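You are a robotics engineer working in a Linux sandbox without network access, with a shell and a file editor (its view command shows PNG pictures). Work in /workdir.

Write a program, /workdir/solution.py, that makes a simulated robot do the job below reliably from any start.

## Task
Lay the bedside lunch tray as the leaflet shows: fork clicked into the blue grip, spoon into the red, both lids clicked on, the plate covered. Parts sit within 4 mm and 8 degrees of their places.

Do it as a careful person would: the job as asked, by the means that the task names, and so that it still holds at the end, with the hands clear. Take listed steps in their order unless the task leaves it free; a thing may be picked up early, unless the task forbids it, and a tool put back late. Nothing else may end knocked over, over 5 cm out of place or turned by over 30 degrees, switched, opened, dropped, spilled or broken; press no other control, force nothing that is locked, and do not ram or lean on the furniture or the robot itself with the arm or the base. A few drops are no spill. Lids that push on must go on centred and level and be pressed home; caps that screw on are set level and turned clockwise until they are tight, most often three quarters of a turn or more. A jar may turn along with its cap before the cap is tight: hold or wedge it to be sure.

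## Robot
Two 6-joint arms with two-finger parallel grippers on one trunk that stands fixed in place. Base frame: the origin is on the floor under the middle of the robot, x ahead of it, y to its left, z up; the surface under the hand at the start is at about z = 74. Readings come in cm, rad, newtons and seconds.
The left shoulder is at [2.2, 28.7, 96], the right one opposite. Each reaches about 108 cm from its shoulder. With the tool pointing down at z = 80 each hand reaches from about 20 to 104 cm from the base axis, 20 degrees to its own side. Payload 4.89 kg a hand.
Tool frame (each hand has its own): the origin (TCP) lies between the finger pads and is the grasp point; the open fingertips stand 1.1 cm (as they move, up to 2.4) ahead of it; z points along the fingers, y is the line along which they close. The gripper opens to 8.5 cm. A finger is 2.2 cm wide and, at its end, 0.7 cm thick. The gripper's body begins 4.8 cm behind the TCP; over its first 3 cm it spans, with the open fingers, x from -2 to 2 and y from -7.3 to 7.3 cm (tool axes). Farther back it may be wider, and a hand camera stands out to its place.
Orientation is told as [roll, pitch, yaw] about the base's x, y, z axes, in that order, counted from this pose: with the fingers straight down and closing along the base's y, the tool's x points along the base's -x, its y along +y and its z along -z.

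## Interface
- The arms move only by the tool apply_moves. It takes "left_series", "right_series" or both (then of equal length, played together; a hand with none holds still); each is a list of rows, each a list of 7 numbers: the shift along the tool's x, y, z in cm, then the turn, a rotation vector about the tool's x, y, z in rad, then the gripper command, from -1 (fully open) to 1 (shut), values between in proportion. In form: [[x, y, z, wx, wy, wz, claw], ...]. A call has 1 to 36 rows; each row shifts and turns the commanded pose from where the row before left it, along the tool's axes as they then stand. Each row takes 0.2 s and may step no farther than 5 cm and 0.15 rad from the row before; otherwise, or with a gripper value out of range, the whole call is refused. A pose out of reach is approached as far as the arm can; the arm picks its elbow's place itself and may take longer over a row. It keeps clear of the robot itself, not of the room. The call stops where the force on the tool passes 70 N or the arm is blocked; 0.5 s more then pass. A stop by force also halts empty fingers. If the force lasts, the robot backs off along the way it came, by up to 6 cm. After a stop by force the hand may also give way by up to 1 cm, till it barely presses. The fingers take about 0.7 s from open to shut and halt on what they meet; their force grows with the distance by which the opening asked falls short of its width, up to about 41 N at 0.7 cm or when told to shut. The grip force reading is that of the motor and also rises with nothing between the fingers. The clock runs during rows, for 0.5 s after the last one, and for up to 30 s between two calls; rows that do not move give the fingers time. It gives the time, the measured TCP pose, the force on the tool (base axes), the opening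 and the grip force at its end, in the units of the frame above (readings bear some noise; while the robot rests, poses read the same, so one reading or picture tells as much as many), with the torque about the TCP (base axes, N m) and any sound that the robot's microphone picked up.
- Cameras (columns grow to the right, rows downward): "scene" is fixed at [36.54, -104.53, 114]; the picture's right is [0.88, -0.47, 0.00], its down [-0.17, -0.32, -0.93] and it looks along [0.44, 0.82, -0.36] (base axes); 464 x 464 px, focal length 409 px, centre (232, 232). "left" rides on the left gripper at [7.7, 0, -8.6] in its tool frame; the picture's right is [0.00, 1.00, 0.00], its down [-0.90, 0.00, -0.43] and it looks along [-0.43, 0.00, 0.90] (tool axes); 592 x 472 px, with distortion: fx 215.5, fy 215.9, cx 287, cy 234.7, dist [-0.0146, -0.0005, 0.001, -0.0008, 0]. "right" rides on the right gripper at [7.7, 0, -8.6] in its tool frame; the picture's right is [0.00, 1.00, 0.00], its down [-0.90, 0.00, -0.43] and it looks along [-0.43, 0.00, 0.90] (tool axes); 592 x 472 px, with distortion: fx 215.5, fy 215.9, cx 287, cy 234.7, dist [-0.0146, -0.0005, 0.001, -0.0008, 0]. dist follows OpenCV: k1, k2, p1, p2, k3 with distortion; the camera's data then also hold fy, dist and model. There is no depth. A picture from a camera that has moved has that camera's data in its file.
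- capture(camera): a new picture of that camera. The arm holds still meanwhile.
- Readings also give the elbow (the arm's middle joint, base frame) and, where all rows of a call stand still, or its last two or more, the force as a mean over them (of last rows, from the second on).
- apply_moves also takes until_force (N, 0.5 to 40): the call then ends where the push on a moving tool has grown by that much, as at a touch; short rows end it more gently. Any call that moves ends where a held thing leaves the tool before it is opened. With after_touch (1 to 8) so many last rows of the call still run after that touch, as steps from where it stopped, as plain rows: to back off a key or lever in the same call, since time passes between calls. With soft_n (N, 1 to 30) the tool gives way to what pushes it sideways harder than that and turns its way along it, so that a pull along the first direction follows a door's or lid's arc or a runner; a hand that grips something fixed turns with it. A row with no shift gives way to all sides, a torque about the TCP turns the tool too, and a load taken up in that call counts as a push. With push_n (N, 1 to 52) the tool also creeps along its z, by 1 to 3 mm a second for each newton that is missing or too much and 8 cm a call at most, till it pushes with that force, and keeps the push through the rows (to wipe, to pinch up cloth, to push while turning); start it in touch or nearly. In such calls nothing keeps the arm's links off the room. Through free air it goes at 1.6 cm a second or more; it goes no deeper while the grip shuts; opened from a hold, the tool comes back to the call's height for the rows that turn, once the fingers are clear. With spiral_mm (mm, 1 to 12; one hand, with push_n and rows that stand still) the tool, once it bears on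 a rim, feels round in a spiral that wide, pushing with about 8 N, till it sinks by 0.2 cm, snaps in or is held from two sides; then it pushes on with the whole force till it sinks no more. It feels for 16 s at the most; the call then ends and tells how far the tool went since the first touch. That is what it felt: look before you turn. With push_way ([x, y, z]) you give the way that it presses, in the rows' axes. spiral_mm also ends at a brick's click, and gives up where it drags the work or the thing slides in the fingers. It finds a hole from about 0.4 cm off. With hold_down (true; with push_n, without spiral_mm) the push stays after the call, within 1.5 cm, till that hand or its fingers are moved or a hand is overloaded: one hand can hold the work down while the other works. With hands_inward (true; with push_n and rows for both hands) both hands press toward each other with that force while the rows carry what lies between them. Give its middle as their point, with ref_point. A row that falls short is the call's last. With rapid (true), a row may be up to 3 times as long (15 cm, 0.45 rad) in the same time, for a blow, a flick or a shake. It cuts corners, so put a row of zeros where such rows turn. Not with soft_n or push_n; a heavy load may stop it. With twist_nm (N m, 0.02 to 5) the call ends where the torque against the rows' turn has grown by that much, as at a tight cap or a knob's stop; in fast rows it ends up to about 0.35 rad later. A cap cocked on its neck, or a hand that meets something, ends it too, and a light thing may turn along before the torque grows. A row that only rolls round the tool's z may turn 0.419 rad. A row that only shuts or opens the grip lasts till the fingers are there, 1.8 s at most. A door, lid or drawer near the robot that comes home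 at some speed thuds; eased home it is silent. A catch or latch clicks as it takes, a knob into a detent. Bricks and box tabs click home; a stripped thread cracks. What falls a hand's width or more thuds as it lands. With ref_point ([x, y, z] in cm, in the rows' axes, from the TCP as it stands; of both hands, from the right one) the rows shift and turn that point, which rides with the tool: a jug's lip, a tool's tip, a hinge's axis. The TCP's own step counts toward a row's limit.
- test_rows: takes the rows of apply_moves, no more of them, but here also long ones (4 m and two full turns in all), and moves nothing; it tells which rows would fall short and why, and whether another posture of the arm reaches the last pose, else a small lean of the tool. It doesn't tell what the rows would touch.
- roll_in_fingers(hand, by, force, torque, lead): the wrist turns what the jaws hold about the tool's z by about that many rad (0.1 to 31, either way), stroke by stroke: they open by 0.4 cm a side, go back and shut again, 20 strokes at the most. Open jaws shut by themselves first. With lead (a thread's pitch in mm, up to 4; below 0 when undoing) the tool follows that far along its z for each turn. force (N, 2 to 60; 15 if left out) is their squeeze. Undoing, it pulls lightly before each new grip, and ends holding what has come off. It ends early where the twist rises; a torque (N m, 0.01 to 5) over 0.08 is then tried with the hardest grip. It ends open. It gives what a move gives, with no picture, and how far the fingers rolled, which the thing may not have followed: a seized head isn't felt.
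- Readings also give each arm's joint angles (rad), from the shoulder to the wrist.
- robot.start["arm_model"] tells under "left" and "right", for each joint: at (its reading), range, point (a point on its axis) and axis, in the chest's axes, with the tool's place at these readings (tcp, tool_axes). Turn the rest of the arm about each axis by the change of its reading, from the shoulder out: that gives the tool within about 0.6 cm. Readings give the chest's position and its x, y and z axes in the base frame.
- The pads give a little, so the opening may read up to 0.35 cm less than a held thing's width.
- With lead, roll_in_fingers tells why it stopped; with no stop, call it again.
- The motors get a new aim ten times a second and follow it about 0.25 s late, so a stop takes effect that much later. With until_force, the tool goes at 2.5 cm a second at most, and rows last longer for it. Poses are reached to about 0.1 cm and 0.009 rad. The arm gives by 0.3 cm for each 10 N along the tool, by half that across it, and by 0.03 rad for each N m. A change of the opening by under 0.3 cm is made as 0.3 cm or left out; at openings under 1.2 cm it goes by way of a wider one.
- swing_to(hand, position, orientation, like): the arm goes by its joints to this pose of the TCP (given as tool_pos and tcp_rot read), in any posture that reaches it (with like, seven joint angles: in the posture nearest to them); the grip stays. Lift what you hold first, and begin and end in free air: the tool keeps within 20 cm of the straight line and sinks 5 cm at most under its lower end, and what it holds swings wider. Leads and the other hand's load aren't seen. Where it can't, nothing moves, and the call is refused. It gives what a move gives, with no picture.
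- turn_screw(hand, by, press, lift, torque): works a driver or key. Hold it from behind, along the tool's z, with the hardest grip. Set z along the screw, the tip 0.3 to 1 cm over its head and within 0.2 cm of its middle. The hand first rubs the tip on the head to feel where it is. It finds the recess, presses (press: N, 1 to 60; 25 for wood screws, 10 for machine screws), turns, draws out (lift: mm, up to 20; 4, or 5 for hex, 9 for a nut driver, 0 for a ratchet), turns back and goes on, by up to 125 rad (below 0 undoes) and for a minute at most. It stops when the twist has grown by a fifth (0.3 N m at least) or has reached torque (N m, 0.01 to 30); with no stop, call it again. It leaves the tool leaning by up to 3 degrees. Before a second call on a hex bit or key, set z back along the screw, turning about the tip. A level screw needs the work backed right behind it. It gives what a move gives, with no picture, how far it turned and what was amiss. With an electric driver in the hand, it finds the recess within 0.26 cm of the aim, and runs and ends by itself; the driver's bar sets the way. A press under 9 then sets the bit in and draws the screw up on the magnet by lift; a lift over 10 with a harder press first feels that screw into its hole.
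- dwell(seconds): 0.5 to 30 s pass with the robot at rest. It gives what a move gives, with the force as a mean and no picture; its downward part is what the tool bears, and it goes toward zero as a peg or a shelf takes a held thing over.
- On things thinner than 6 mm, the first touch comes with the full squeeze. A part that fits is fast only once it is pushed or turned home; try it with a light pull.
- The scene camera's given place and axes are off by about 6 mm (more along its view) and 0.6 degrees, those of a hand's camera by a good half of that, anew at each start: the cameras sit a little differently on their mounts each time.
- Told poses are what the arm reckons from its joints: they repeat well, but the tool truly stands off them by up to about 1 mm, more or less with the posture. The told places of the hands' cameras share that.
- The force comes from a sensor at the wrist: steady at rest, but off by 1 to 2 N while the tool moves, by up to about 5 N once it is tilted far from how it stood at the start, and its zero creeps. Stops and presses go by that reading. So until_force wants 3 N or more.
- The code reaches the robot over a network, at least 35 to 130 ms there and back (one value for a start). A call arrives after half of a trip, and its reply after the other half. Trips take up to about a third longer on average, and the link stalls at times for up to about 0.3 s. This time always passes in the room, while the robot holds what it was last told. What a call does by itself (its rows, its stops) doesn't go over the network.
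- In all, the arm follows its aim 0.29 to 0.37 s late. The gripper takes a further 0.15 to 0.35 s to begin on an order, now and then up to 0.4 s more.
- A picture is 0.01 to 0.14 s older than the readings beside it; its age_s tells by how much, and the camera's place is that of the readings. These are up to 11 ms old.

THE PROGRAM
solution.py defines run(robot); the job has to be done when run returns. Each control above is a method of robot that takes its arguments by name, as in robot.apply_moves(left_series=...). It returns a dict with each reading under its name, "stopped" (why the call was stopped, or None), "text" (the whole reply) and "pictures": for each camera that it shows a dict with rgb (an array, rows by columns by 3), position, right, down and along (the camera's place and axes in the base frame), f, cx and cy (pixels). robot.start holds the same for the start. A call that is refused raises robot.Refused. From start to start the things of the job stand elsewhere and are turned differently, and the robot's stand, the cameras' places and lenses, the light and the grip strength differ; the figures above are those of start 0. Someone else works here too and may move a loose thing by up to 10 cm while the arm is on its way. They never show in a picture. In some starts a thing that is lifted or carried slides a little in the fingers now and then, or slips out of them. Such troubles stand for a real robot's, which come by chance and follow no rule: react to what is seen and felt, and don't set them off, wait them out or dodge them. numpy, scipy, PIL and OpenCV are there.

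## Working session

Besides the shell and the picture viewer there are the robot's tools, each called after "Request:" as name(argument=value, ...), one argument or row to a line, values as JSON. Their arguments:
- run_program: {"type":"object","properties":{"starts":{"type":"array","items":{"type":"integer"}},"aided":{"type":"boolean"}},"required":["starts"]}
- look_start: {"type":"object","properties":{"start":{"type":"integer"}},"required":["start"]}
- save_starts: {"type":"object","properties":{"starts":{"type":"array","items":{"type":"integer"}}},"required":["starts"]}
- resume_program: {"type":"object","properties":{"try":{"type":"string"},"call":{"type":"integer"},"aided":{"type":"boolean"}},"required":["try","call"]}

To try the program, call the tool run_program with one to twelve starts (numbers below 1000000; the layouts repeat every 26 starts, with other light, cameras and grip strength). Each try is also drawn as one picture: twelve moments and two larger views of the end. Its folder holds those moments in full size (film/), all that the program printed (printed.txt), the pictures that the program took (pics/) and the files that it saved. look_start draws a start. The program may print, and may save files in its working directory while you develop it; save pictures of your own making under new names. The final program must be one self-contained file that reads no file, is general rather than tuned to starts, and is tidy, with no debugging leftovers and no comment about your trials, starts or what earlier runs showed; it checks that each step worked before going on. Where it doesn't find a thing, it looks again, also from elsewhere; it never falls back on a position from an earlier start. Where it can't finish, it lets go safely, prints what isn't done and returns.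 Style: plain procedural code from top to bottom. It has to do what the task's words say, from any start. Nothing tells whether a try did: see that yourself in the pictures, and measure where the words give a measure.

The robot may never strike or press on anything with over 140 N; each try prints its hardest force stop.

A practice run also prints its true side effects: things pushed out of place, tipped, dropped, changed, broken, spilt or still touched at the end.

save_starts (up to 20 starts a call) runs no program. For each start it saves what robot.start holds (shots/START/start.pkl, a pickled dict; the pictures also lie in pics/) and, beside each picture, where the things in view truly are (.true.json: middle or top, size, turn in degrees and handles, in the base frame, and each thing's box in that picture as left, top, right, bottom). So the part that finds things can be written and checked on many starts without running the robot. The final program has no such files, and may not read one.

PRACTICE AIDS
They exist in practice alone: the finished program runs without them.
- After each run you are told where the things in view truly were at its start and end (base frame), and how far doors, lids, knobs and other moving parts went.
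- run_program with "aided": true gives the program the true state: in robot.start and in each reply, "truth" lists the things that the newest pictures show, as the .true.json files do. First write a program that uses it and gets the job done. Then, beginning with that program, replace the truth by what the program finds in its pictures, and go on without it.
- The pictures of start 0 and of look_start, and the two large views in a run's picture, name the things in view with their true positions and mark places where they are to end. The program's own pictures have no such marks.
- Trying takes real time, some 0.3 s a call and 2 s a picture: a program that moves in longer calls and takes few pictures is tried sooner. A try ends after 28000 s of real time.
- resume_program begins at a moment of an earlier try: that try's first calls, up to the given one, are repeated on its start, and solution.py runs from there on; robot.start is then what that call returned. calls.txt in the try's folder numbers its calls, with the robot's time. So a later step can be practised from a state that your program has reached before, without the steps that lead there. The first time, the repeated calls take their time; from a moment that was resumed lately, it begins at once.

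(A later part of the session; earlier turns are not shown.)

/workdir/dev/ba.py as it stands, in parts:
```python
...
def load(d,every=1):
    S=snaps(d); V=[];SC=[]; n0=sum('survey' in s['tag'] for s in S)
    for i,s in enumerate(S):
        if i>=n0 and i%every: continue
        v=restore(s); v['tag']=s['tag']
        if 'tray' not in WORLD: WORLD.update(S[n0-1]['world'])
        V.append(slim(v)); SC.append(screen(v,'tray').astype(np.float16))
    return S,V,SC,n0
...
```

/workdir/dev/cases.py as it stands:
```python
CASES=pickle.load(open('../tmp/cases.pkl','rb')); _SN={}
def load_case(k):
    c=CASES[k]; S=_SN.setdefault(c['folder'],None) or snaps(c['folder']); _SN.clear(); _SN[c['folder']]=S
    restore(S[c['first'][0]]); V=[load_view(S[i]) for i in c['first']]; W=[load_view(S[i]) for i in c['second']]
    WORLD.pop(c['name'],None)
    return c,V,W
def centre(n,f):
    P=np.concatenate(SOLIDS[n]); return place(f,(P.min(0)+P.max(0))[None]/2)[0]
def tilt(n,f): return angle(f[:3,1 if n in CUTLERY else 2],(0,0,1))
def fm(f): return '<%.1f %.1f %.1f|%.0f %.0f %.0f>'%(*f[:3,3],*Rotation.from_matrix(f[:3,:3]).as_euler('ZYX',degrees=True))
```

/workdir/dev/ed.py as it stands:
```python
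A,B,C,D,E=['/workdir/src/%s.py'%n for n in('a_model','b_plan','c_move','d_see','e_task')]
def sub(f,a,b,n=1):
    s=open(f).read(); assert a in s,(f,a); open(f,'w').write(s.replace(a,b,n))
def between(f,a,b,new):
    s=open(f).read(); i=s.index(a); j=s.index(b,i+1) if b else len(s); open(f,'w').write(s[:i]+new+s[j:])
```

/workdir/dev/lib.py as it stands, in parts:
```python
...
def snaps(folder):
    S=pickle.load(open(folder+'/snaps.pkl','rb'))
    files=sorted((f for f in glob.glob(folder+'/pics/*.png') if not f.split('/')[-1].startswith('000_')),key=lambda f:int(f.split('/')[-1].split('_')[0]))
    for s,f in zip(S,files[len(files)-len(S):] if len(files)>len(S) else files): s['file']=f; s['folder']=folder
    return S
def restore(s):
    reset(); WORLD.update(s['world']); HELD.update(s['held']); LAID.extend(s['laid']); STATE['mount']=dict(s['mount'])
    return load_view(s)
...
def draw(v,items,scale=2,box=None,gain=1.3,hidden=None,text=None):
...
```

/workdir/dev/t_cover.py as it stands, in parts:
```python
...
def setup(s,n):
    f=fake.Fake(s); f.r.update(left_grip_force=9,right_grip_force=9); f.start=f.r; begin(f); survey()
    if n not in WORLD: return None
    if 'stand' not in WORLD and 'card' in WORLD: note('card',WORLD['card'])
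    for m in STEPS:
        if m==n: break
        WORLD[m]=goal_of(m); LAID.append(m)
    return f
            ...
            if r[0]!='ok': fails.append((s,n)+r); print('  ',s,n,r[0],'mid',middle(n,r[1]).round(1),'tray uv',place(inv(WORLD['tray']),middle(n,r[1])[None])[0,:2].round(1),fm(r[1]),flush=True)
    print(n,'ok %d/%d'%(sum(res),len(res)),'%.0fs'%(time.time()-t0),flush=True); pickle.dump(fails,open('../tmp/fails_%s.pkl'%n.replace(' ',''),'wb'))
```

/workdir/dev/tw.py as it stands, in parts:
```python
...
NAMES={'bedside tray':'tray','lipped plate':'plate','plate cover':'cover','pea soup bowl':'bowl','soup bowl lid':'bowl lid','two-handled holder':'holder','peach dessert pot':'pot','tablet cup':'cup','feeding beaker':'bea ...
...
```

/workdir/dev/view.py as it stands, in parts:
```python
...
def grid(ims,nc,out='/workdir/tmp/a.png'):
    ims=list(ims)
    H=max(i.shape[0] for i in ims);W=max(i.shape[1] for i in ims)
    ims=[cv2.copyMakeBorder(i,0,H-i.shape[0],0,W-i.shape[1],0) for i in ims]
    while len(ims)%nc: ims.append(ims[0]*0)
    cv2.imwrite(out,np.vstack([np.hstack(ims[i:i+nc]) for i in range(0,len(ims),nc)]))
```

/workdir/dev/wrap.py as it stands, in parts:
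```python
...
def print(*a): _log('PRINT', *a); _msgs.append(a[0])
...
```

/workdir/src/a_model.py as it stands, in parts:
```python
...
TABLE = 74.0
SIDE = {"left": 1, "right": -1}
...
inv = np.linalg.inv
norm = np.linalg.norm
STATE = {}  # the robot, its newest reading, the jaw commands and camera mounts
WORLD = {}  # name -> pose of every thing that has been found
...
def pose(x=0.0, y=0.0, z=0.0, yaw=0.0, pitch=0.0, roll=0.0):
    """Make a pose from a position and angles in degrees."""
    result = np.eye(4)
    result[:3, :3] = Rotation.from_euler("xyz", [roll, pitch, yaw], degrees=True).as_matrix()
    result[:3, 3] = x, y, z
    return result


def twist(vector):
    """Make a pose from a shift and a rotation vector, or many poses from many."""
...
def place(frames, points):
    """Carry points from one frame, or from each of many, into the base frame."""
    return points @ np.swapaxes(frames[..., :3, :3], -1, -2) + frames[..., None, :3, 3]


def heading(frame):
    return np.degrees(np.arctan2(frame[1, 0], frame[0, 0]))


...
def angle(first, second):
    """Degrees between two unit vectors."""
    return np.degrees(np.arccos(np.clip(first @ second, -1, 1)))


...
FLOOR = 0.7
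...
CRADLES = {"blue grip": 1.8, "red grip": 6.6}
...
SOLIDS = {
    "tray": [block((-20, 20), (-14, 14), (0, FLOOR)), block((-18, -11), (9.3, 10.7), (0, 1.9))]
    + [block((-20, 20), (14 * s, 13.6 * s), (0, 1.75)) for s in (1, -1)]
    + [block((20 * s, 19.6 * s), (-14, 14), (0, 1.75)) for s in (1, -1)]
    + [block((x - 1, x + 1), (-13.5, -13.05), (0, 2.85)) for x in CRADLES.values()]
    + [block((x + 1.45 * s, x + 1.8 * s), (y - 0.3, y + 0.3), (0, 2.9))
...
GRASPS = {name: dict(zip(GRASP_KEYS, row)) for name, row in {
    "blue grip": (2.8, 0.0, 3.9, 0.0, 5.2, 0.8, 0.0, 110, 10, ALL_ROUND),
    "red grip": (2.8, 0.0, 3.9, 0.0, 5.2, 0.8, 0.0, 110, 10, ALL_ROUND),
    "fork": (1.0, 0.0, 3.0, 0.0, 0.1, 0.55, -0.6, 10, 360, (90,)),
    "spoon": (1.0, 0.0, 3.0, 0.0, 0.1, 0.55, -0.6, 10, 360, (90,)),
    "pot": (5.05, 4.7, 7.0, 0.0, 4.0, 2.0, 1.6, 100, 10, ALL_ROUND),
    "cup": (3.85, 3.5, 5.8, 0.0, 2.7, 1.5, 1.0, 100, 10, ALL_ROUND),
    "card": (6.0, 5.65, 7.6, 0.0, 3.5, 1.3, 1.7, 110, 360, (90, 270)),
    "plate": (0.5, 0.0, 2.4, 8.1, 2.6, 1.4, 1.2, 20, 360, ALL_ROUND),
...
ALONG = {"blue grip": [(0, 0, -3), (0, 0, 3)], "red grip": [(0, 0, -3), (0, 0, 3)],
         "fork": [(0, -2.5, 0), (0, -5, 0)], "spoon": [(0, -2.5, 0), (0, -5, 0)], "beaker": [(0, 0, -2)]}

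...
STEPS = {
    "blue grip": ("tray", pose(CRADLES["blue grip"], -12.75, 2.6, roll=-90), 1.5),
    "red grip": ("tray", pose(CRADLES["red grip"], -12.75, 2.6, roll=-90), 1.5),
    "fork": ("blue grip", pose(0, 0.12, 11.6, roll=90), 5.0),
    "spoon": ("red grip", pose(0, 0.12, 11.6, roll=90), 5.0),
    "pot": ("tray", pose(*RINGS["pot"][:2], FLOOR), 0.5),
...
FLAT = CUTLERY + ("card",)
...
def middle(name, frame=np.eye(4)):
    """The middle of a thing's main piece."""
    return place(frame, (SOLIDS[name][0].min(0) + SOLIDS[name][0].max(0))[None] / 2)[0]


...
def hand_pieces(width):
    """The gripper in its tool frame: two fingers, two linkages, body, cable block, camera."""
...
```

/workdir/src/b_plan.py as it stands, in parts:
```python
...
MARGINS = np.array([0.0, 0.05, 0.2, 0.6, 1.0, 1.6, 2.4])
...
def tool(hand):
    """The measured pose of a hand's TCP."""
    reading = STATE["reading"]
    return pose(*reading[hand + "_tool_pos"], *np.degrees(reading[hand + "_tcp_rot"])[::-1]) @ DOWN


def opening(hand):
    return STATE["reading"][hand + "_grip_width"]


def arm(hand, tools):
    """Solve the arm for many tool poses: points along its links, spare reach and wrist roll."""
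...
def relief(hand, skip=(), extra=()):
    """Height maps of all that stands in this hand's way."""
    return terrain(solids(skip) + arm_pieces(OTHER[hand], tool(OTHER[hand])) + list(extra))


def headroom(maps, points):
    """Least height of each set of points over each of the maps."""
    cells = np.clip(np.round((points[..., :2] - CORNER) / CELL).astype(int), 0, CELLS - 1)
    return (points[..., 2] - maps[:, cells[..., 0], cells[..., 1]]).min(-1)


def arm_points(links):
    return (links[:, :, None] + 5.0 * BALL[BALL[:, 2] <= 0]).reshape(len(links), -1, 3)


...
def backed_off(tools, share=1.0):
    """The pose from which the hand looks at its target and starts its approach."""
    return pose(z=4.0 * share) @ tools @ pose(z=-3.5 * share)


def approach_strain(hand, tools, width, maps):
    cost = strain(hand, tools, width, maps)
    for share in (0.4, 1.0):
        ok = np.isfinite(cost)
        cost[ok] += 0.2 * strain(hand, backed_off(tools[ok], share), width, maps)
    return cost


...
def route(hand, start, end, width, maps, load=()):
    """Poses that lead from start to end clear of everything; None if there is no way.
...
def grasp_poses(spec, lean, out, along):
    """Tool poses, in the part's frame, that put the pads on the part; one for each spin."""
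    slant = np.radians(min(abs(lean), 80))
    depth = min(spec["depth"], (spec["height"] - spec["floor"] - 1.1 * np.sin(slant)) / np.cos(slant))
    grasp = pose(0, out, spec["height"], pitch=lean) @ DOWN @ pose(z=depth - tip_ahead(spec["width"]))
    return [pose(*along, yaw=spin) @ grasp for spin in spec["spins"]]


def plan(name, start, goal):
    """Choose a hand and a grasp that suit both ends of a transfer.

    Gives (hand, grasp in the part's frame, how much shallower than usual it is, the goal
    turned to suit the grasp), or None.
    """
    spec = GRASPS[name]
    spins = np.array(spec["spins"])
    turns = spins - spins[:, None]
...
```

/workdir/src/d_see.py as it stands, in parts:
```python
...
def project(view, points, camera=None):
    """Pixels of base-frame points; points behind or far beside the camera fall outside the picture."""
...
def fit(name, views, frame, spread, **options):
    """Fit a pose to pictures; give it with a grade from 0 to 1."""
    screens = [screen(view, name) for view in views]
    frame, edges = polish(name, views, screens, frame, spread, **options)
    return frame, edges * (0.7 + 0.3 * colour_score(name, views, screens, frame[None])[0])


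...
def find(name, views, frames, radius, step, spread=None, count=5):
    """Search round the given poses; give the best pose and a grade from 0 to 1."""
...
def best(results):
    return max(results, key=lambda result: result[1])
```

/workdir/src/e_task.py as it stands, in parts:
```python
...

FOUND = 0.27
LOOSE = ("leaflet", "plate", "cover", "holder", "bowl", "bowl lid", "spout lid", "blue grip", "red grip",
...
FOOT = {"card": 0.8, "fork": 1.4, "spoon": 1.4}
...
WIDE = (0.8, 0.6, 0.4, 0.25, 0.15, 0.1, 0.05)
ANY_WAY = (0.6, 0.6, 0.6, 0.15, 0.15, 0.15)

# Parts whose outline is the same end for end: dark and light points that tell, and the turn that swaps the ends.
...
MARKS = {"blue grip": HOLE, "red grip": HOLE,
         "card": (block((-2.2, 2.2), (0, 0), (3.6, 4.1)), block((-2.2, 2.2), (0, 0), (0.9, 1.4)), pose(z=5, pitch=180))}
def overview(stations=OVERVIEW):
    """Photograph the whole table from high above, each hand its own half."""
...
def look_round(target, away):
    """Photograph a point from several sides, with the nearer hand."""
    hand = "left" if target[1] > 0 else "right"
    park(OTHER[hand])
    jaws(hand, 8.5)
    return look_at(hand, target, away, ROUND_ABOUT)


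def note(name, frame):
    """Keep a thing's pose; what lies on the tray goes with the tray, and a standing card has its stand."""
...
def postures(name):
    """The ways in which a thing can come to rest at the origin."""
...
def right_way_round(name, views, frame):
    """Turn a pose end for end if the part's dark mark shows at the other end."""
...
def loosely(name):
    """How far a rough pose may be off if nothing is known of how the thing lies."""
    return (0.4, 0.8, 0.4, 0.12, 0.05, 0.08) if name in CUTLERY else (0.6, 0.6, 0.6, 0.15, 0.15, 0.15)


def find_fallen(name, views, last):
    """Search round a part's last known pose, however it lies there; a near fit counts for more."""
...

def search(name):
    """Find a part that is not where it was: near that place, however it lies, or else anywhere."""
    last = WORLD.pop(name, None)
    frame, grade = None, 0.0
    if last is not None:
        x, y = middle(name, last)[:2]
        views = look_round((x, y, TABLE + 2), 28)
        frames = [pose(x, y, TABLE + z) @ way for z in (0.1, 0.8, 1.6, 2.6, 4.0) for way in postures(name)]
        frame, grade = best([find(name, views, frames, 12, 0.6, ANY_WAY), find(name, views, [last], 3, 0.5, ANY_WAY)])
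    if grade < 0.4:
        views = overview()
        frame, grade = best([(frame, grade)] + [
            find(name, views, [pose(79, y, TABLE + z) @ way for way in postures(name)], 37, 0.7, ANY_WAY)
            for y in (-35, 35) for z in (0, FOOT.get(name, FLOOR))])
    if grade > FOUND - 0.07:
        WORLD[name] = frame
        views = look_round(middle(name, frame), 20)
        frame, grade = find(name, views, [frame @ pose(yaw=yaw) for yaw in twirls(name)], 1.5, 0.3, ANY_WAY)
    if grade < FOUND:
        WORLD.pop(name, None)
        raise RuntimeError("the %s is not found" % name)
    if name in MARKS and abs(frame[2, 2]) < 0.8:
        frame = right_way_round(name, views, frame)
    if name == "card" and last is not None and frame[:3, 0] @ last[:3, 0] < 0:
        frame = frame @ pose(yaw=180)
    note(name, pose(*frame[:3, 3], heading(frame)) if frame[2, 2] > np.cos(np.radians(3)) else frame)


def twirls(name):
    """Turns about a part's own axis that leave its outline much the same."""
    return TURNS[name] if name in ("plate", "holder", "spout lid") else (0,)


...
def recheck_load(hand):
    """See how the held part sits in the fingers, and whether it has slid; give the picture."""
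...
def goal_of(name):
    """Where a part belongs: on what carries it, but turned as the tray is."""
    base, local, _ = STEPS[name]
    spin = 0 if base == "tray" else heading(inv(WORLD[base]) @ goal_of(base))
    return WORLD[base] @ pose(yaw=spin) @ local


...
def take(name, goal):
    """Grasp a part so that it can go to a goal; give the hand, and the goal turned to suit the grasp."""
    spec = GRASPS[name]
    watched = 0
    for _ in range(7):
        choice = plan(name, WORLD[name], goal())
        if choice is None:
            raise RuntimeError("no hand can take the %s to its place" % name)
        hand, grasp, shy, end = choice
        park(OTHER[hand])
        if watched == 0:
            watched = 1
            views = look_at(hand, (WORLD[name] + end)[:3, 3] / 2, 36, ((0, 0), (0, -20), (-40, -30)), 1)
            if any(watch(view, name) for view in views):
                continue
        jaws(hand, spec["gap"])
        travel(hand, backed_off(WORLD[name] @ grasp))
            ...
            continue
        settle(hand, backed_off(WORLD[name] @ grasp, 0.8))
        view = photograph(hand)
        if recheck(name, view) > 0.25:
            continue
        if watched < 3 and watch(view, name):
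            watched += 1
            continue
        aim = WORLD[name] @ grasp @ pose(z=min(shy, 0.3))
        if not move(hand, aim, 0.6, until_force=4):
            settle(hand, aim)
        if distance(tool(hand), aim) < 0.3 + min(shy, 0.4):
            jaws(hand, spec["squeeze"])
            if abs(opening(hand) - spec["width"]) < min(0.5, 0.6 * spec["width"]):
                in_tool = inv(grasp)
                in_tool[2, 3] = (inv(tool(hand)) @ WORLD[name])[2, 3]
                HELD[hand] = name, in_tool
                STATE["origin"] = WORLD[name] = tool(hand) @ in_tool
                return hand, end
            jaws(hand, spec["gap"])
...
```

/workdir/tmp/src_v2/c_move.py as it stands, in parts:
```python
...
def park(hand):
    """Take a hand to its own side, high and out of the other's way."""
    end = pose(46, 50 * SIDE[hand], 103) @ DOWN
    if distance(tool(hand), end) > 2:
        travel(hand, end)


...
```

```bash
cd /workdir/dev; cat > e30.py <<'EOF'
from ed import *
between(E,'def search(name):','def twirls','''def search(name):
    """Find a part that is not where it was: near that place, however it lies, or else anywhere."""
    last = WORLD.pop(name, None)
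    frame, grade = None, 0.0
    if last is not None:
        x, y = middle(name, last)[:2]
        frame, grade = find_fallen(name, look_round((x, y, TABLE + 2), 28), last)
    if grade < SURE:
        views = overview()
        frame, grade = best([(frame, grade)] + [
            find(name, views, [pose(79, y, TABLE + z) @ way for way in postures(name)], 37, 0.7, loosely(name))
            for y in (-35, 35) for z in (0, FOOT.get(name, FLOOR))])
    if grade > FOUND - 0.07:
        WORLD[name] = frame
        views = look_round(middle(name, frame), 20)
        frame, grade = find(name, views, [frame @ pose(yaw=yaw) for yaw in twirls(name)], 1.5, 0.3, loosely(name))
    if grade < FOUND:
        WORLD.pop(name, None)
        raise RuntimeError("the %s is not found" % name)
    if name in MARKS and abs(frame[2, 2]) < 0.8:
        frame = right_way_round(name, views, frame)
    if name == "card" and last is not None and frame[:3, 0] @ last[:3, 0] < 0:
        frame = frame @ pose(yaw=180)
    note(name, pose(*frame[:3, 3], heading(frame)) if frame[2, 2] > np.cos(np.radians(3)) else frame)


''')
sub(E,'FOUND = 0.27','FOUND, SURE = 0.33, 0.48  # grades of a fit')
sub(E,'ANY_WAY = (0.6, 0.6, 0.6, 0.15, 0.15, 0.15)\n','')
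sub(E,'if grade < 0.4:\n        note("tray", find_tray','if grade < SURE:\n        note("tray", find_tray')
EOF
python e30.py; cat > t_cf.py <<'EOF'
exec(open('t_cover.py').read().split("if sys.argv[0]")[0])
F=pickle.load(open('../tmp/fails_card.pkl','rb'))
for s,n,msg,f,W,L in F:
    setup(s,n); WORLD.update(W); park('left'); park('right')
    spec=GRASPS[n]; out=[]
    for hand in SIDE:
        maps=relief(hand,skip=[n]); a=''
        for lean in (-90,-80,-70,-60,-50,-40,40,50,60,70,80,90):
            g=np.array(grasp_poses(spec,lean,0,(0,0,0))); takes=f@g; puts=goal_of(n)@g
            fingers = np.concatenate(hand_pieces(spec["gap"])[:2] + hand_pieces(spec["width"])[:2])
            shy = np.maximum(0.08 - headroom(maps[:1], place(takes, fingers))[0], 0) / np.maximum(-takes[:, 2, 2], 0.1)
            takes[:, :3, 3] -= shy[:, None] * takes[:, :3, 2]
            h=np.isfinite(approach_strain(hand,takes,spec['gap'],maps)); t=np.isfinite(approach_strain(hand,puts,spec['width']+.8,maps))
            a+=''.join('.TPB'[x+2*y] for x,y in zip(h,t))+' '
        out.append(a)
    print(s,place(inv(WORLD['tray']),middle(n,f)[None])[0].round(1),fm(f),'\n      ','| '.join(out))
EOF
python t_cf.py; grep -A12 -i '"diet card"' ../start0/pics/000_scene.true.json 2>/dev/null | head -30; ls ../start0/pics ../shots | head -40
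```

```text
3 [-10.5  20.3   0.2] <90.8 -1.8 74.2|-60 -0 -90> 
       .. .. .. .. P. P. .P .. .. .. .. .. | .. .. .. .. P. P. .P .P .. .. .. .. 
7 [-14.3  12.3   2.1] <79.0 -0.8 76.1|-110 -1 -92> 
       T. .. .. .. P. P. .P .P .. .. .. .. | T. T. .. .. P. P. .P .P .. .. .T .T 
1 [-7.7 17.8  0.2] <86.7 7.8 74.2|-109 -0 90> 
       .. .. .. .. P. P. .. .. .. .. .. T. | .. .. .. .. P. P. .P .P .. .. .. .. 
3 [-10.4  20.6   0.2] <95.7 -1.5 74.2|-108 -0 90> 
       .. .. .. .. P. P. .P T. T. T. T. .. | .. .. .T .T PT P. .P TP T. T. .. .. 
0 [-12.6  17.1   1.1] <89.1 -0.0 75.8|-117 -4 -106> 
       .. .. .. .. P. P. .P .P .. .. .. .. | .. .. .. .. P. P. .P .P .. .. .. .. 
11 [-14.4  10.2   2.1] <83.4 14.4 76.1|-81 -0 -90> 
       T. T. .. .. P. P. .. .. .. .. .T .T | .. .. .. .. P. P. .P .P .. .. .. .. 
7 [-13.5  18.7   2.2] <85.6 -3.5 76.2|-61 -0 -90> 
       .. .. .. .. P. P. .P .P .. .. .. .. | .. .. .. .. P. P. .P .P .. .. .. .. 
8 [-16.8  13.5   2. ] <85.4 6.1 76.0|-91 0 90> 
       .T .T .T .T PT PT TP TP T. T. T. T. | .T .T .T .T PT PT TP TP T. T. T. T. 
6 [-12.7  13.9   2. ] <84.0 7.3 76.0|-84 -0 -90> 
       T. .. .. .. P. P. .P .P .. .. .. .T | .. .. .. .. P. P. .P .P .. .. .. .. 
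5 [-19.3  17.4   1.3] <94.6 10.0 74.5|-106 6 -71> 
       T. .. .. .. P. P. .P .P .. .. .. .. | .. .. .. .. P. P. .P .P .. .. .. .. 
5 [-15.   10.8   2.1] <88.1 3.9 76.1|-62 0 -90> 
       .. .. .. .. P. P. .P .P .. .. .. .. | .. .. .. .. P. P. .P .P .. .. .. .. 
4 [-16.2  21.    2.2] <92.0 6.0 76.2|-107 -0 90> 
       .. .. .. .. P. P. TP TP T. T. T. T. | .. .. .T .T PT PT TP TP T. T. .. .. 
2 [-6.  -5.9  1.3] <81.3 0.0 75.7|166 -0 -98> 
       T. T. .. .. .P .P P. P. .. .. .T .T | T. T. T. T. TP .P PP PP .T .T .T .T 
9 [-8.3 17.2  0.7] <79.8 8.2 74.3|-94 -2 -82> 
       T. T. T. .. P. P. .P .. .. .. .. .. | T. .. .. .. P. P. .P .P .. .. .. .T 
4 [-15.   12.9   2. ] <84.0 4.9 75.9|-101 -0 88> 
       .. .. .. .. P. P. .P TP T. T. T. T. | .T .T .T .T PT P. .P TP T. T. T. T. 
6 [-12.7  13.9   2. ] <84.0 7.8 76.0|-95 -0 -90> 
       T. .. .. .. P. P. .P .P .. .. .. .. | .. .. .. .. P. P. .P .P .. .. .. .. 
9 [-13.2  11.5   2.1] <74.1 13.6 76.2|-109 -1 -92> 
       T. T. T. .. P. P. .P .. .. .. .. .. | T. .. .. .. P. P. .P .P .. .. .. .T 
8 [-17.3  14.2   2. ] <81.6 5.1 76.0|-54 -0 -90> 
       T. T. .. .. P. P. .P .P .. .. .T .T | .. .. .. .. P. P. .P .P .. .. .. .. 
../shots:
0
1
10
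11
12
13
14
15
16
17
18
19
2
20
21
22
23
24
25
3
4
5
6
7
8
9

../start0/pics:
000_left.json
000_left.png
000_right.json
000_right.png
000_scene.json
000_scene.png
```

```bash
cd /workdir/dev; cat > t_cardv.py <<'EOF'
from lib import *
ims=[]
for d in ['../runs/021_start0','../runs/021_start2','../runs/021_start5','../runs/021_start6','../runs/021_start10','../runs/021_start3']:
    S=snaps(d); c=[]
    for s in S:
        t=[t for t in s['truth'] or [] if t['name']=='diet card']
        if not t: continue
        t=t[0]; eye=np.array(s['pic']['position'])-t['centre']; 
        c.append((norm(eye),s,t,eye))
    c.sort(key=lambda x:x[0]); seen=set()
    for dist,s,t,eye in c:
        side=np.sign(eye@[-np.sin(np.radians(t['yaw'])),np.cos(np.radians(t['yaw'])),0]); fac=abs(eye@[-np.sin(np.radians(t['yaw'])),np.cos(np.radians(t['yaw'])),0])/dist
        key=(side if t['tilt']<45 else 0, t['tilt']>45)
        if key in seen or (fac<.45 and t['tilt']<45) or dist>30: continue
        v=restore(s); uv=project(v,np.array([t['centre']]))[0]
        if not(60<uv[0]<530 and 60<uv[1]<370): continue
        seen.add(key); x,y=uv.astype(int); im=cv2.resize(v['rgb'][y-60:y+60,x-60:x+60,::-1],None,fx=2,fy=2,interpolation=cv2.INTER_CUBIC)
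        cv2.putText(im,'%s side%d t%d y%d'%(d[-6:],side,t['tilt'],t['yaw']),(4,14),0,.45,(0,255,255)); ims.append(im)
grid(ims,5)
EOF
python t_cardv.py; python - <<'EOF'
import json
print([t for t in json.load(open('/workdir/shots/0/pics/000_scene.true.json')) if 'card' in str(t)] if 0 else '')
import glob
for f in glob.glob('/workdir/shots/0/**/*.true.json',recursive=True)[:1]:
    T=json.load(open(f)); T=T if isinstance(T,list) else T.get('things',T)
    for t in T:
        if 'card' in t['name']: print(t)
EOF
```

```text
{'name': 'diet card', 'centre': [98.2, -3.3, 77.3], 'size': [6.0, 0.4, 5.0], 'yaw': -111.0, 'tilt': 0, 'foot_top_z': [74.8, 79.8], 'box': [257, 190, 262, 209]}
```

View /workdir/tmp/a.png

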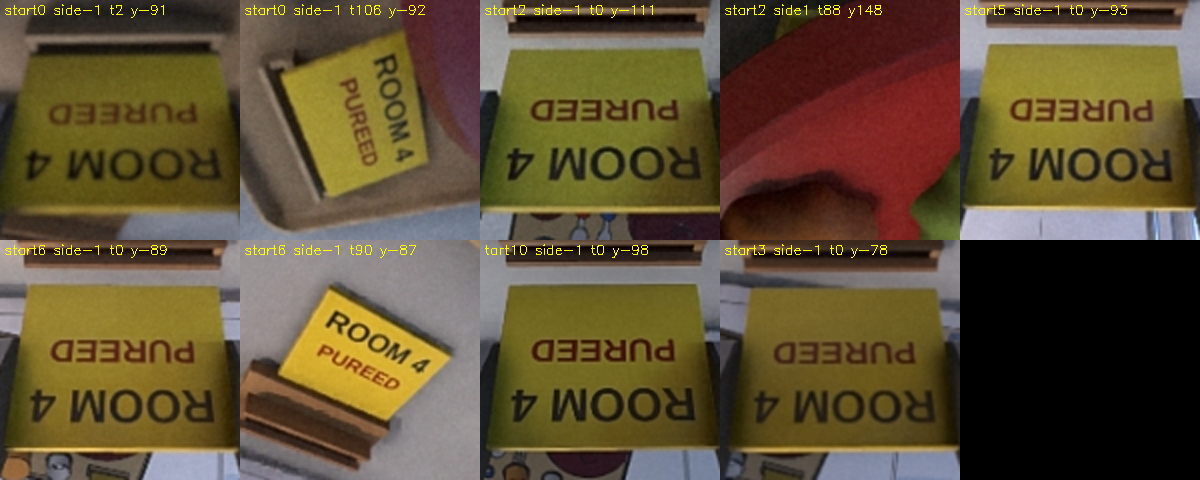

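```bash
cd /workdir/dev; cat > t_cf.py <<'EOF'
exec(open('t_cover.py').read().split("if sys.argv[0]")[0])
F=pickle.load(open('../tmp/fails_%s.pkl'%sys.argv[1],'rb'))
def why(hand,T,width,maps):
    out=''
    for share in (0,.4,1):
        t=backed_off(T[None],share); links,spare,_=arm(hand,t); P=hand_pieces(width)
        f,b,l=(MARGINS[(headroom(maps,p)>le).sum(0)][0] for p,le in((place(t,np.concatenate(P[:2])),.05),(place(t,np.concatenate(P[2:])),.35),(arm_points(links),1.5)))
        if t[0,2,2]>-.4: return '-'
        if spare[0]<.6: return 'r'
        if f<=0: return 'f' if share==0 else 'F'
        if b<.5: return 'b'
        if l<1.5: return 'l'
    return '+'
for s,n,msg,f,W,L in F:
    setup(s,n); WORLD.update(W); park('left'); park('right')
    spec=GRASPS[n]; out=[]
    for hand in SIDE:
        maps=relief(hand,skip=[n]); a=''
        for lean in (-110,-90,-70,-60,-50,-40,40,50,60,70,90,110):
            g=np.array(grasp_poses(spec,lean,0,(0,0,0))); takes=f@g
            fingers = np.concatenate(hand_pieces(spec["gap"])[:2] + hand_pieces(spec["width"])[:2])
            shy = np.maximum(0.08 - headroom(maps[:1], place(takes, fingers))[0], 0) / np.maximum(-takes[:, 2, 2], 0.1)
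            takes[:, :3, 3] -= shy[:, None] * takes[:, :3, 2]
            bite = place(f, np.array([[0,0,3.5]]))[:, 2] - place(takes, fingers)[..., 2].min(1)
            a+=''.join((lambda w:'s' if w=='+' and b<-.2 else w)(why(hand,t,spec['gap'],maps)) for t,b in zip(takes,bite))+' '
        out.append(a.replace('--','').replace('  ',' '))
    print(s,place(inv(WORLD['tray']),middle(n,f)[None])[0].round(1),fm(f),'stand',place(inv(WORLD['tray']),WORLD['stand'][None,:3,3])[0,:2].round(0),'\n      ','| '.join(out))
EOF
python t_cf.py card
```

```text
3 [-10.5  20.3   0.2] <90.8 -1.8 74.2|-60 -0 -90> stand [-8. 27.] 
       r- r- r- r- r- r- -r -r -r -r -r -r | +- r- r- r- r- r- -r -r -r -r -r -+ 
7 [-14.3  12.3   2.1] <79.0 -0.8 76.1|-110 -1 -92> stand [-13.  19.] 
       +- +- r- r- r- r- -r -r -r -r -r -r | +- +- r- r- r- r- -r -r -r -r -+ -+ 
1 [-7.7 17.8  0.2] <86.7 7.8 74.2|-109 -0 90> stand [-3. 23.] 
       -r -r -r -r -r -r f- f- f- f- +- r- | -r -r -f -f -f -f f- f- f- f- r- r- 
3 [-10.4  20.6   0.2] <95.7 -1.5 74.2|-108 -0 90> stand [-8. 27.] 
       -r -r -r -r -r -r b- +- +- +- r- r- | -r -r -+ -+ -+ -b b- +- +- +- r- r- 
0 [-12.6  17.1   1.1] <89.1 -0.0 75.8|-117 -4 -106> stand [-11.  24.] 
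       r- r- r- r- r- r- -r -r -r -r -r -r | r- r- r- r- r- r- -r -r -r -r -r -r 
11 [-14.4  10.2   2.1] <83.4 14.4 76.1|-81 -0 -90> stand [-8. 20.] 
       +- +- r- r- r- r- -r -r -r -r -+ -+ | +- r- r- r- r- r- -r -r -r -r -r -+ 
7 [-13.5  18.7   2.2] <85.6 -3.5 76.2|-61 -0 -90> stand [-13.  19.] 
       +- r- r- r- r- r- -r -r -r -r -r -+ | +- r- r- r- r- r- -r -r -r -r -r -+ 
8 [-16.8  13.5   2. ] <85.4 6.1 76.0|-91 0 90> stand [-20.  19.] 
       -r -+ -+ -+ -+ -+ +- +- +- +- +- r- | -r -+ -+ -+ -+ -+ +- +- +- +- +- r- 
6 [-12.7  13.9   2. ] <84.0 7.3 76.0|-84 -0 -90> stand [-7. 26.] 
       +- +- r- r- r- r- -r -r -r -r -+ -+ | +- r- r- r- r- r- -r -r -r -r -r -+ 
5 [-19.3  17.4   1.3] <94.6 10.0 74.5|-106 6 -71> stand [-21.  20.] 
       +- +- r- r- r- r- -r -r -r -r -r -r | r- r- r- r- r- r- -r -r -r -r -r -r 
5 [-15.   10.8   2.1] <88.1 3.9 76.1|-62 0 -90> stand [-21.  20.] 
       +- r- r- r- r- r- -r -r -r -r -r -+ | +- r- r- r- r- r- -r -r -r -r -r -r 
4 [-16.2  21.    2.2] <92.0 6.0 76.2|-107 -0 90> stand [-16.  21.] 
       -r -r -r -r -r -r +- +- +- +- +- r- | -r -r -+ -+ -+ -+ +- +- +- +- r- r- 
2 [-6.  -5.9  1.3] <81.3 0.0 75.7|166 -0 -98> stand [  9. -21.] 
       +- +- r- r- r- r- -r -r -r -r -+ -+ | +- +- +- +- +- b- -b -b -+ -+ -+ -+ 
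9 [-8.3 17.2  0.7] <79.8 8.2 74.3|-94 -2 -82> stand [-5. 21.] 
       +- +- +- r- r- r- -r -r -r -r -r -r | +- +- r- r- r- r- -r -r -r -r -+ -+ 
4 [-15.   12.9   2. ] <84.0 4.9 75.9|-101 -0 88> stand [-16.  21.] 
       -r -r -r -r -r -r f- +- +- +- +- r- | -r -+ -+ -+ -+ -f f- +- +- +- +- r- 
6 [-12.7  13.9   2. ] <84.0 7.8 76.0|-95 -0 -90> stand [-7. 26.] 
       +- +- r- r- r- r- -r -r -r -r -r -r | +- r- r- r- r- r- -r -r -r -r -r -+ 
9 [-13.2  11.5   2.1] <74.1 13.6 76.2|-109 -1 -92> stand [-5. 21.] 
       +- +- +- r- r- r- -r -r -r -r -r -r | +- +- r- r- r- r- -r -r -r -r -+ -+ 
8 [-17.3  14.2   2. ] <81.6 5.1 76.0|-54 -0 -90> stand [-20.  19.] 
       +- +- r- r- r- r- -r -r -r -r -+ -+ | +- r- r- r- r- r- -r -r -r -r -r -+ 
```

```bash
cd /workdir/dev; cat > e31.py <<'EOF'
from ed import *
between(B,'def plan(name, start, goal):',None,'''def reach_in(hand, name, tools, pads, width, maps):
    """For each of many grasps: how far the fingers have to stay back from it, and what it costs."""
    fingers = np.concatenate(hand_pieces(width)[:2] + hand_pieces(GRASPS[name]["width"])[:2])
    shy = np.maximum(0.08 - headroom(maps[:1], place(tools, fingers))[0], 0) / np.maximum(-tools[:, 2, 2], 0.1)
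    tools = tools @ twist(np.outer(shy, (0, 0, -1, 0, 0, 0)))
    bite = pads[:, 2] - place(tools, fingers)[..., 2].min(1)
    cost = approach_strain(hand, tools, width, maps) + 4 * (1 + tools[:, 2, 2]) + 4 * shy
    return shy, np.where((shy == 0) | (bite > (-0.2 if name in FLAT else 0.2)), cost, np.inf)


def plan(name, start, goal):
    """Choose a hand and a grasp that suit both ends of a transfer.

    Gives (hand, grasp in the part's frame, how much deeper the fingers may feel their way,
    the goal turned to suit the grasp), or None.
    """
    spec = GRASPS[name]
    spins = np.array(spec["spins"])
    count, turns = len(spins), spins - spins[:, None]
    options = [(lean, out, along) for lean in range(-spec["lean"], spec["lean"] + 1, 10)
               for out in {spec["out"], -spec["out"]} for along in [(0, 0, 0)] + ALONG.get(name, [])]
    grasps = np.array([grasp_poses(spec, *option) for option in options]).reshape(-1, 4, 4)
    offside = np.repeat([norm(along) for _, _, along in options], count)
    pads = np.repeat([np.add(along, (0, 0, spec["height"])) for _, _, along in options], count, 0)
    takes, puts = start @ grasps, goal @ grasps
    jaw_axes = [tools[:, :3, 1].reshape(-1, count, 3) for tools in (takes, puts)]
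    swing = np.arccos(np.clip(jaw_axes[0] @ jaw_axes[1].transpose(0, 2, 1), -1, 1))
    choices = []
    for hand in SIDE:
        maps = relief(hand, skip=[name])
        shy_here, here = reach_in(hand, name, takes, place(start, pads), spec["gap"], maps)
        shy_there, there = reach_in(hand, name, puts, place(goal, pads), spec["width"] + 0.8, maps)
        here += offside + 2 * np.maximum(takes[:, 2, 0], 0)
        there += 4 * np.abs(puts[:, 2, 1])
        costs = here.reshape(-1, count, 1) + there.reshape(-1, 1, count) + 0.15 * swing
        costs = np.where(turns % spec["period"] == 0, costs, np.inf).reshape(-1, count)
        for k in np.argsort(costs.min(1))[:8]:
            spin = costs[k].argmin()
            shy = max(shy_here[k], shy_there[k - k % count + spin])
            choices.append((costs[k, spin], hand, grasps[k] @ pose(z=-shy), min(shy, 0.3) * (shy < shy_here[k] + 0.1),
                            goal @ pose(yaw=turns[k % count, spin]), maps))
    for cost, hand, grasp, deeper, end, maps in sorted(choices, key=lambda choice: choice[0]):
        load = [place(inv(grasp), piece) for piece in SOLIDS[name]]
        if cost < np.inf and route(hand, start @ grasp, end @ grasp, spec["width"], maps, load) is not None:
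            return hand, grasp, deeper, end
    return None
''')
sub(E,'hand, grasp, shy, end = choice','hand, grasp, deeper, end = choice')
sub(E,'pose(z=min(shy, 0.3))','pose(z=deeper)')
sub(E,'< 0.3 + min(shy, 0.4):','< 0.3 + 1.3 * deeper:')
sub(A,'1.3, 1.7, 110, 360, (90, 270))','1.3, 1.7, 140, 180, (90, 270))')
sub(A,'"beaker": [(0, 0, -2)]}','"beaker": [(0, 0, -2)],\n         "card": [(0, 0, -1.5), (0, 0, 0.7)]}')
sub(E,'''    if name == "card" and last is not None and frame[:3, 0] @ last[:3, 0] < 0:
        frame = frame @ pose(yaw=180)
''','')
EOF
python e31.py; (timeout 550 python t_cover.py 20 card > ../tmp/cov_card.txt 2>&1 &) ; cat > t_putloc.py <<'EOF'
from lib import *
TN={v:k for k,v in tw.NAMES.items()}
def centre(n,f):
    P=np.concatenate(SOLIDS[n]); return place(f,(P.min(0)+P.max(0))[None]/2)[0]
R={}
for d in sorted(glob.glob('../runs/02[01]_*')):
    for s in snaps(d):
        if not s['tag'].startswith('recheck_load') or '/put:' not in s['tag'] or not s['held']: continue
        n=s['held'][s['hand']][0]; T={t['name']:t for t in s['truth'] or []}
        if STEPS[n][0]!='tray' or n in CRADLES or TN[n] not in T or 'bedside tray' not in T: continue
        v=restore(s); tr=T['bedside tray']; F=pose(*tr['centre'][:2],74,tr['yaw']); g=(F@STEPS[n][1])[:2,3]
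        if norm(WORLD[n][:2,3]-g)>1.5: continue
        STATE['robot'].capture=lambda camera:dict(pictures={camera:STATE['robot'].p})
        recheck_load(s['hand']); ep=(centre(n,WORLD[n])-T[TN[n]]['centre'])[:2]
        e0=goal_of(n)[:2,3]-g
        f,gr=fit('tray',[v],WORLD['tray'],(.2,.2,0,0,0,.003),pivot=goal_of(n),windows=(.2,.1,.05)); e1=(f@STEPS[n][1])[:2,3]-g
        R.setdefault(n,[]).append((d[-7:],ep,e0,e1,gr))
for n,L in R.items():
    print(n); last=None
    for d,ep,e0,e1,gr in L:
        if d!=last: print('  ',d,'part',ep.round(2),'before',e0.round(2),'after',e1.round(2),'rel %.2f -> %.2f g%.2f'%(norm(ep-e0),norm(ep-e1),gr))
        last=d
EOF
python t_putloc.py
```

```text
pot
   _start0 part [0.6 0.3] before [0.13 0.12] after [0.18 0.16] rel 0.51 -> 0.44 g0.49
   start10 part [0.27 0.12] before [-0.05  0.05] after [0.01 0.07] rel 0.33 -> 0.27 g0.77
   _start2 part [0.05 0.15] before [0.01 0.1 ] after [0.02 0.2 ] rel 0.06 -> 0.06 g0.69
   _start6 part [0.46 0.09] before [0.09 0.01] after [0.11 0.  ] rel 0.37 -> 0.36 g0.77
cup
   _start0 part [0.52 0.44] before [0.07 0.12] after [0.09 0.13] rel 0.55 -> 0.53 g0.60
   _start2 part [0.07 0.14] before [-0.01  0.11] after [0.08 0.13] rel 0.08 -> 0.02 g0.48
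   _start3 part [-0.07  0.01] before [-0.08  0.1 ] after [-0.05  0.11] rel 0.09 -> 0.10 g0.73
   _start5 part [-0.09  0.04] before [0.01 0.11] after [-0.08 -0.  ] rel 0.12 -> 0.04 g0.68
   _start6 part [ 0.01 -0.06] before [0.1  0.01] after [ 0.09 -0.02] rel 0.11 -> 0.08 g0.66
card
   _start0 part [-0.15  0.16] before [-0.01  0.12] after [-0.1   0.14] rel 0.15 -> 0.05 g0.44
   start10 part [0.09 0.04] before [-0.17  0.05] after [-0.1   0.12] rel 0.27 -> 0.21 g0.59
   _start3 part [-0.1   0.01] before [-0.14  0.1 ] after [-0.08  0.05] rel 0.10 -> 0.05 g0.60
   _start5 part [-0.05  0.01] before [-0.01  0.1 ] after [-0.07 -0.04] rel 0.10 -> 0.05 g0.65
plate
   _start0 part [-0.06  0.08] before [0.19 0.05] after [0.11 0.23] rel 0.25 -> 0.22 g0.54
   start10 part [-0.09 -0.11] before [-0.14 -0.08] after [-0.11 -0.08] rel 0.05 -> 0.04 g0.17
   _start2 part [-0.07  0.03] before [-0.02  0.07] after [-0.02  0.1 ] rel 0.06 -> 0.08 g0.32
   _start3 part [-0.03 -0.04] before [-0.13  0.01] after [-0.19  0.02] rel 0.11 -> 0.17 g0.49
   _start5 part [-0.07  0.07] before [-0.    0.08] after [-0.05  0.11] rel 0.07 -> 0.05 g0.54
   _start6 part [0.05 0.08] before [0.09 0.02] after [0.12 0.04] rel 0.08 -> 0.08 g0.39
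bowl
   _start0 part [0.04 0.04] before [-0.01  0.08] after [-0.13  0.05] rel 0.07 -> 0.17 g0.46
   start10 part [0.06 0.04] before [ 0.07 -0.1 ] after [ 0.1  -0.01] rel 0.14 -> 0.06 g0.62
   _start2 part [0.   0.19] before [0.05 0.04] after [0.1  0.09] rel 0.16 -> 0.14 g0.57
   _start3 part [-0.02  0.08] before [ 0.04 -0.04] after [-0.06 -0.04] rel 0.13 -> 0.12 g0.59
   _start5 part [0.01 0.13] before [0.05 0.07] after [-0.02  0.08] rel 0.07 -> 0.06 g0.73
   _start6 part [-0.02  0.07] before [0.07 0.02] after [0.08 0.  ] rel 0.10 -> 0.12 g0.72
holder
   _start0 part [0.12 0.1 ] before [-0.   -0.05] after [ 0.   -0.12] rel 0.19 -> 0.25 g0.54
   start10 part [-0.07 -0.11] before [0.04 0.04] after [-0.03  0.05] rel 0.19 -> 0.17 g0.70
   _start2 part [-0.05 -0.04] before [0.05 0.1 ] after [0.13 0.16] rel 0.17 -> 0.27 g0.55
   _start3 part [-0.07  0.1 ] before [0.03 0.08] after [0.02 0.12] rel 0.11 -> 0.09 g0.67
   _start5 part [0.03 0.15] before [0.04 0.1 ] after [-0.01  0.08] rel 0.05 -> 0.07 g0.64
   _start6 part [ 0.05 -0.17] before [0.07 0.01] after [ 0.06 -0.01] rel 0.18 -> 0.16 g0.73
```

```bash
cd /workdir/dev; cat > t_pl2.py <<'EOF'
from lib import *
TN={v:k for k,v in tw.NAMES.items()}
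def centre(n,f):
    P=np.concatenate(SOLIDS[n]); return place(f,(P.min(0)+P.max(0))[None]/2)[0]
ims=[]
for d in ['../runs/021_start0','../runs/021_start10','../runs/021_start6']:
    for s in snaps(d):
        if not s['tag'].startswith('recheck_load') or not s['held']: continue
        n=s['held'][s['hand']][0]; T={t['name']:t for t in s['truth'] or []}
        if n not in('pot','cup') or TN[n] not in T: continue
        v=restore(s); t=T[TN[n]]; b=WORLD[n]
        recheck_load(s['hand']); f=WORLD[n]; Tl=tool(s['hand'])
        print(d[-7:],s['id'],n,s['tag'].split('/')[1],'err before',(centre(n,b)-t['centre']).round(2),'after',(centre(n,f)-t['centre']).round(2),'tilt %.0f/%d'%(angle(f[:3,2],(0,0,1)),t['tilt']),'tool z',Tl[:3,2].round(2),'y',Tl[:3,1].round(2),'w',opening(s['hand']))
        if len(ims)<12: ims.append(draw(v,[(n,f)],2,300,text='%s %d'%(d[-7:],s['id'])))
grid(ims,4)
EOF
python t_pl2.py; cat ../tmp/cov_card.txt
```

```text
_start0 440 pot lift: err before [ 0.12  0.09 -0.06] after [ 0.71  0.31 -0.11] tilt 0/0 tool z [ 0.61  0.22 -0.77] y [-0.34  0.94 -0.  ] w 5.0
_start0 442 pot put:pot err before [0.14 0.17 0.16] after [0.6  0.3  0.01] tilt 4/3 tool z [ 0.65  0.23 -0.73] y [-0.33  0.94  0.  ] w 5.0
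_start0 448 pot put:pot err before [ 0.7   0.29 -0.03] after [ 0.65  0.27 -0.07] tilt 0/3 tool z [ 0.6   0.21 -0.77] y [-0.32  0.95  0.01] w 4.95
_start0 452 pot put:pot err before [ 0.73  0.29 -0.08] after [ 0.68  0.27 -0.14] tilt 1/1 tool z [ 0.63  0.22 -0.74] y [-0.32  0.95  0.01] w 5.0
_start0 456 pot put:pot err before [ 0.79  0.33 -0.03] after [ 0.68  0.3  -0.11] tilt 1/3 tool z [ 0.64  0.23 -0.73] y [-0.32  0.95  0.01] w 4.95
_start0 460 pot put:pot err before [ 0.74  0.34 -0.04] after [ 0.77  0.33 -0.1 ] tilt 4/1 tool z [ 0.68  0.24 -0.69] y [-0.32  0.95  0.02] w 4.95
_start0 466 pot put:pot err before [0.84 0.27 0.1 ] after [0.7  0.24 0.01] tilt 3/1 tool z [ 0.68  0.24 -0.69] y [-0.32  0.95  0.02] w 4.95
_start0 470 pot put:pot err before [0.9  0.37 0.12] after [ 0.69  0.31 -0.03] tilt 4/2 tool z [ 0.68  0.24 -0.7 ] y [-0.33  0.95  0.01] w 4.95
_start0 474 pot put:pot err before [1.   0.34 0.12] after [ 0.78  0.28 -0.04] tilt 4/3 tool z [ 0.67  0.23 -0.7 ] y [-0.31  0.95  0.02] w 4.95
_start0 478 pot put:pot err before [1.04 0.29 0.1 ] after [ 0.8   0.23 -0.08] tilt 5/4 tool z [ 0.67  0.24 -0.71] y [-0.32  0.95  0.03] w 4.95
_start0 483 pot put:pot err before [0.36 0.19 0.18] after [0.4  0.21 0.17] tilt 3/4 tool z [ 0.67  0.25 -0.7 ] y [-0.32  0.95  0.03] w 4.95
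_start0 488 pot put:pot err before [0.37 0.15 0.14] after [0.36 0.15 0.08] tilt 3/2 tool z [ 0.66  0.23 -0.71] y [-0.31  0.95  0.01] w 4.95
_start0 544 cup lift: err before [0.05 0.05 0.02] after [-0.06 -0.02 -0.02] tilt 3/0 tool z [ 0.43  0.26 -0.87] y [-0.5   0.86  0.01] w 3.88
_start0 594 cup lift: err before [0.08 0.09 0.02] after [0.04 0.05 0.02] tilt 3/3 tool z [ 0.14  0.1  -0.99] y [-0.57  0.82  0.  ] w 3.88
_start0 596 cup put:cup err before [ 0.03  0.06 -0.05] after [ 0.52  0.44 -0.67] tilt 1/2 tool z [ 0.16  0.15 -0.98] y [-0.62  0.78  0.02] w 3.88
start10 607 pot lift: err before [ 0.   -0.02  0.02] after [ 0.27  0.13 -0.28] tilt 2/0 tool z [ 0.14  0.09 -0.99] y [-0.51  0.86  0.  ] w 4.96
start10 609 pot put:pot err before [ 0.26  0.11 -0.33] after [ 0.27  0.12 -0.33] tilt 0/1 tool z [ 0.12  0.08 -0.99] y [-0.55  0.84  0.  ] w 4.96
start10 631 cup lift: err before [-0.03 -0.03  0.02] after [-0.08 -0.05  0.  ] tilt 1/0 tool z [ 0.35 -0.   -0.94] y [ 0.  1. -0.] w 3.96
_start6 344 pot lift: err before [0.06 0.03 0.03] after [ 0.51  0.16 -0.23] tilt 2/0 tool z [ 0.32  0.12 -0.94] y [-0.34  0.94  0.  ] w 4.99
_start6 387 pot lift: err before [-0.03  0.02  0.05] after [ 0.44  0.19 -0.25] tilt 2/0 tool z [ 0.16  0.07 -0.98] y [-0.42  0.91 -0.  ] w 5.04
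_start6 389 pot put:pot err before [ 0.44  0.08 -0.31] after [ 0.46  0.09 -0.31] tilt 0/2 tool z [ 0.14  0.05 -0.99] y [-0.36  0.93 -0.  ] w 5.04
_start6 411 cup lift: err before [-0.07 -0.05  0.03] after [-0.05 -0.09  0.03] tilt 1/0 tool z [ 0.15  0.09 -0.98] y [-0.5   0.87  0.  ] w 3.92
_start6 413 cup put:cup err before [ 0.02 -0.02  0.02] after [ 0.01 -0.06  0.01] tilt 0/1 tool z [ 0.06  0.18 -0.98] y [-0.94  0.33  0.01] w 3.92
```

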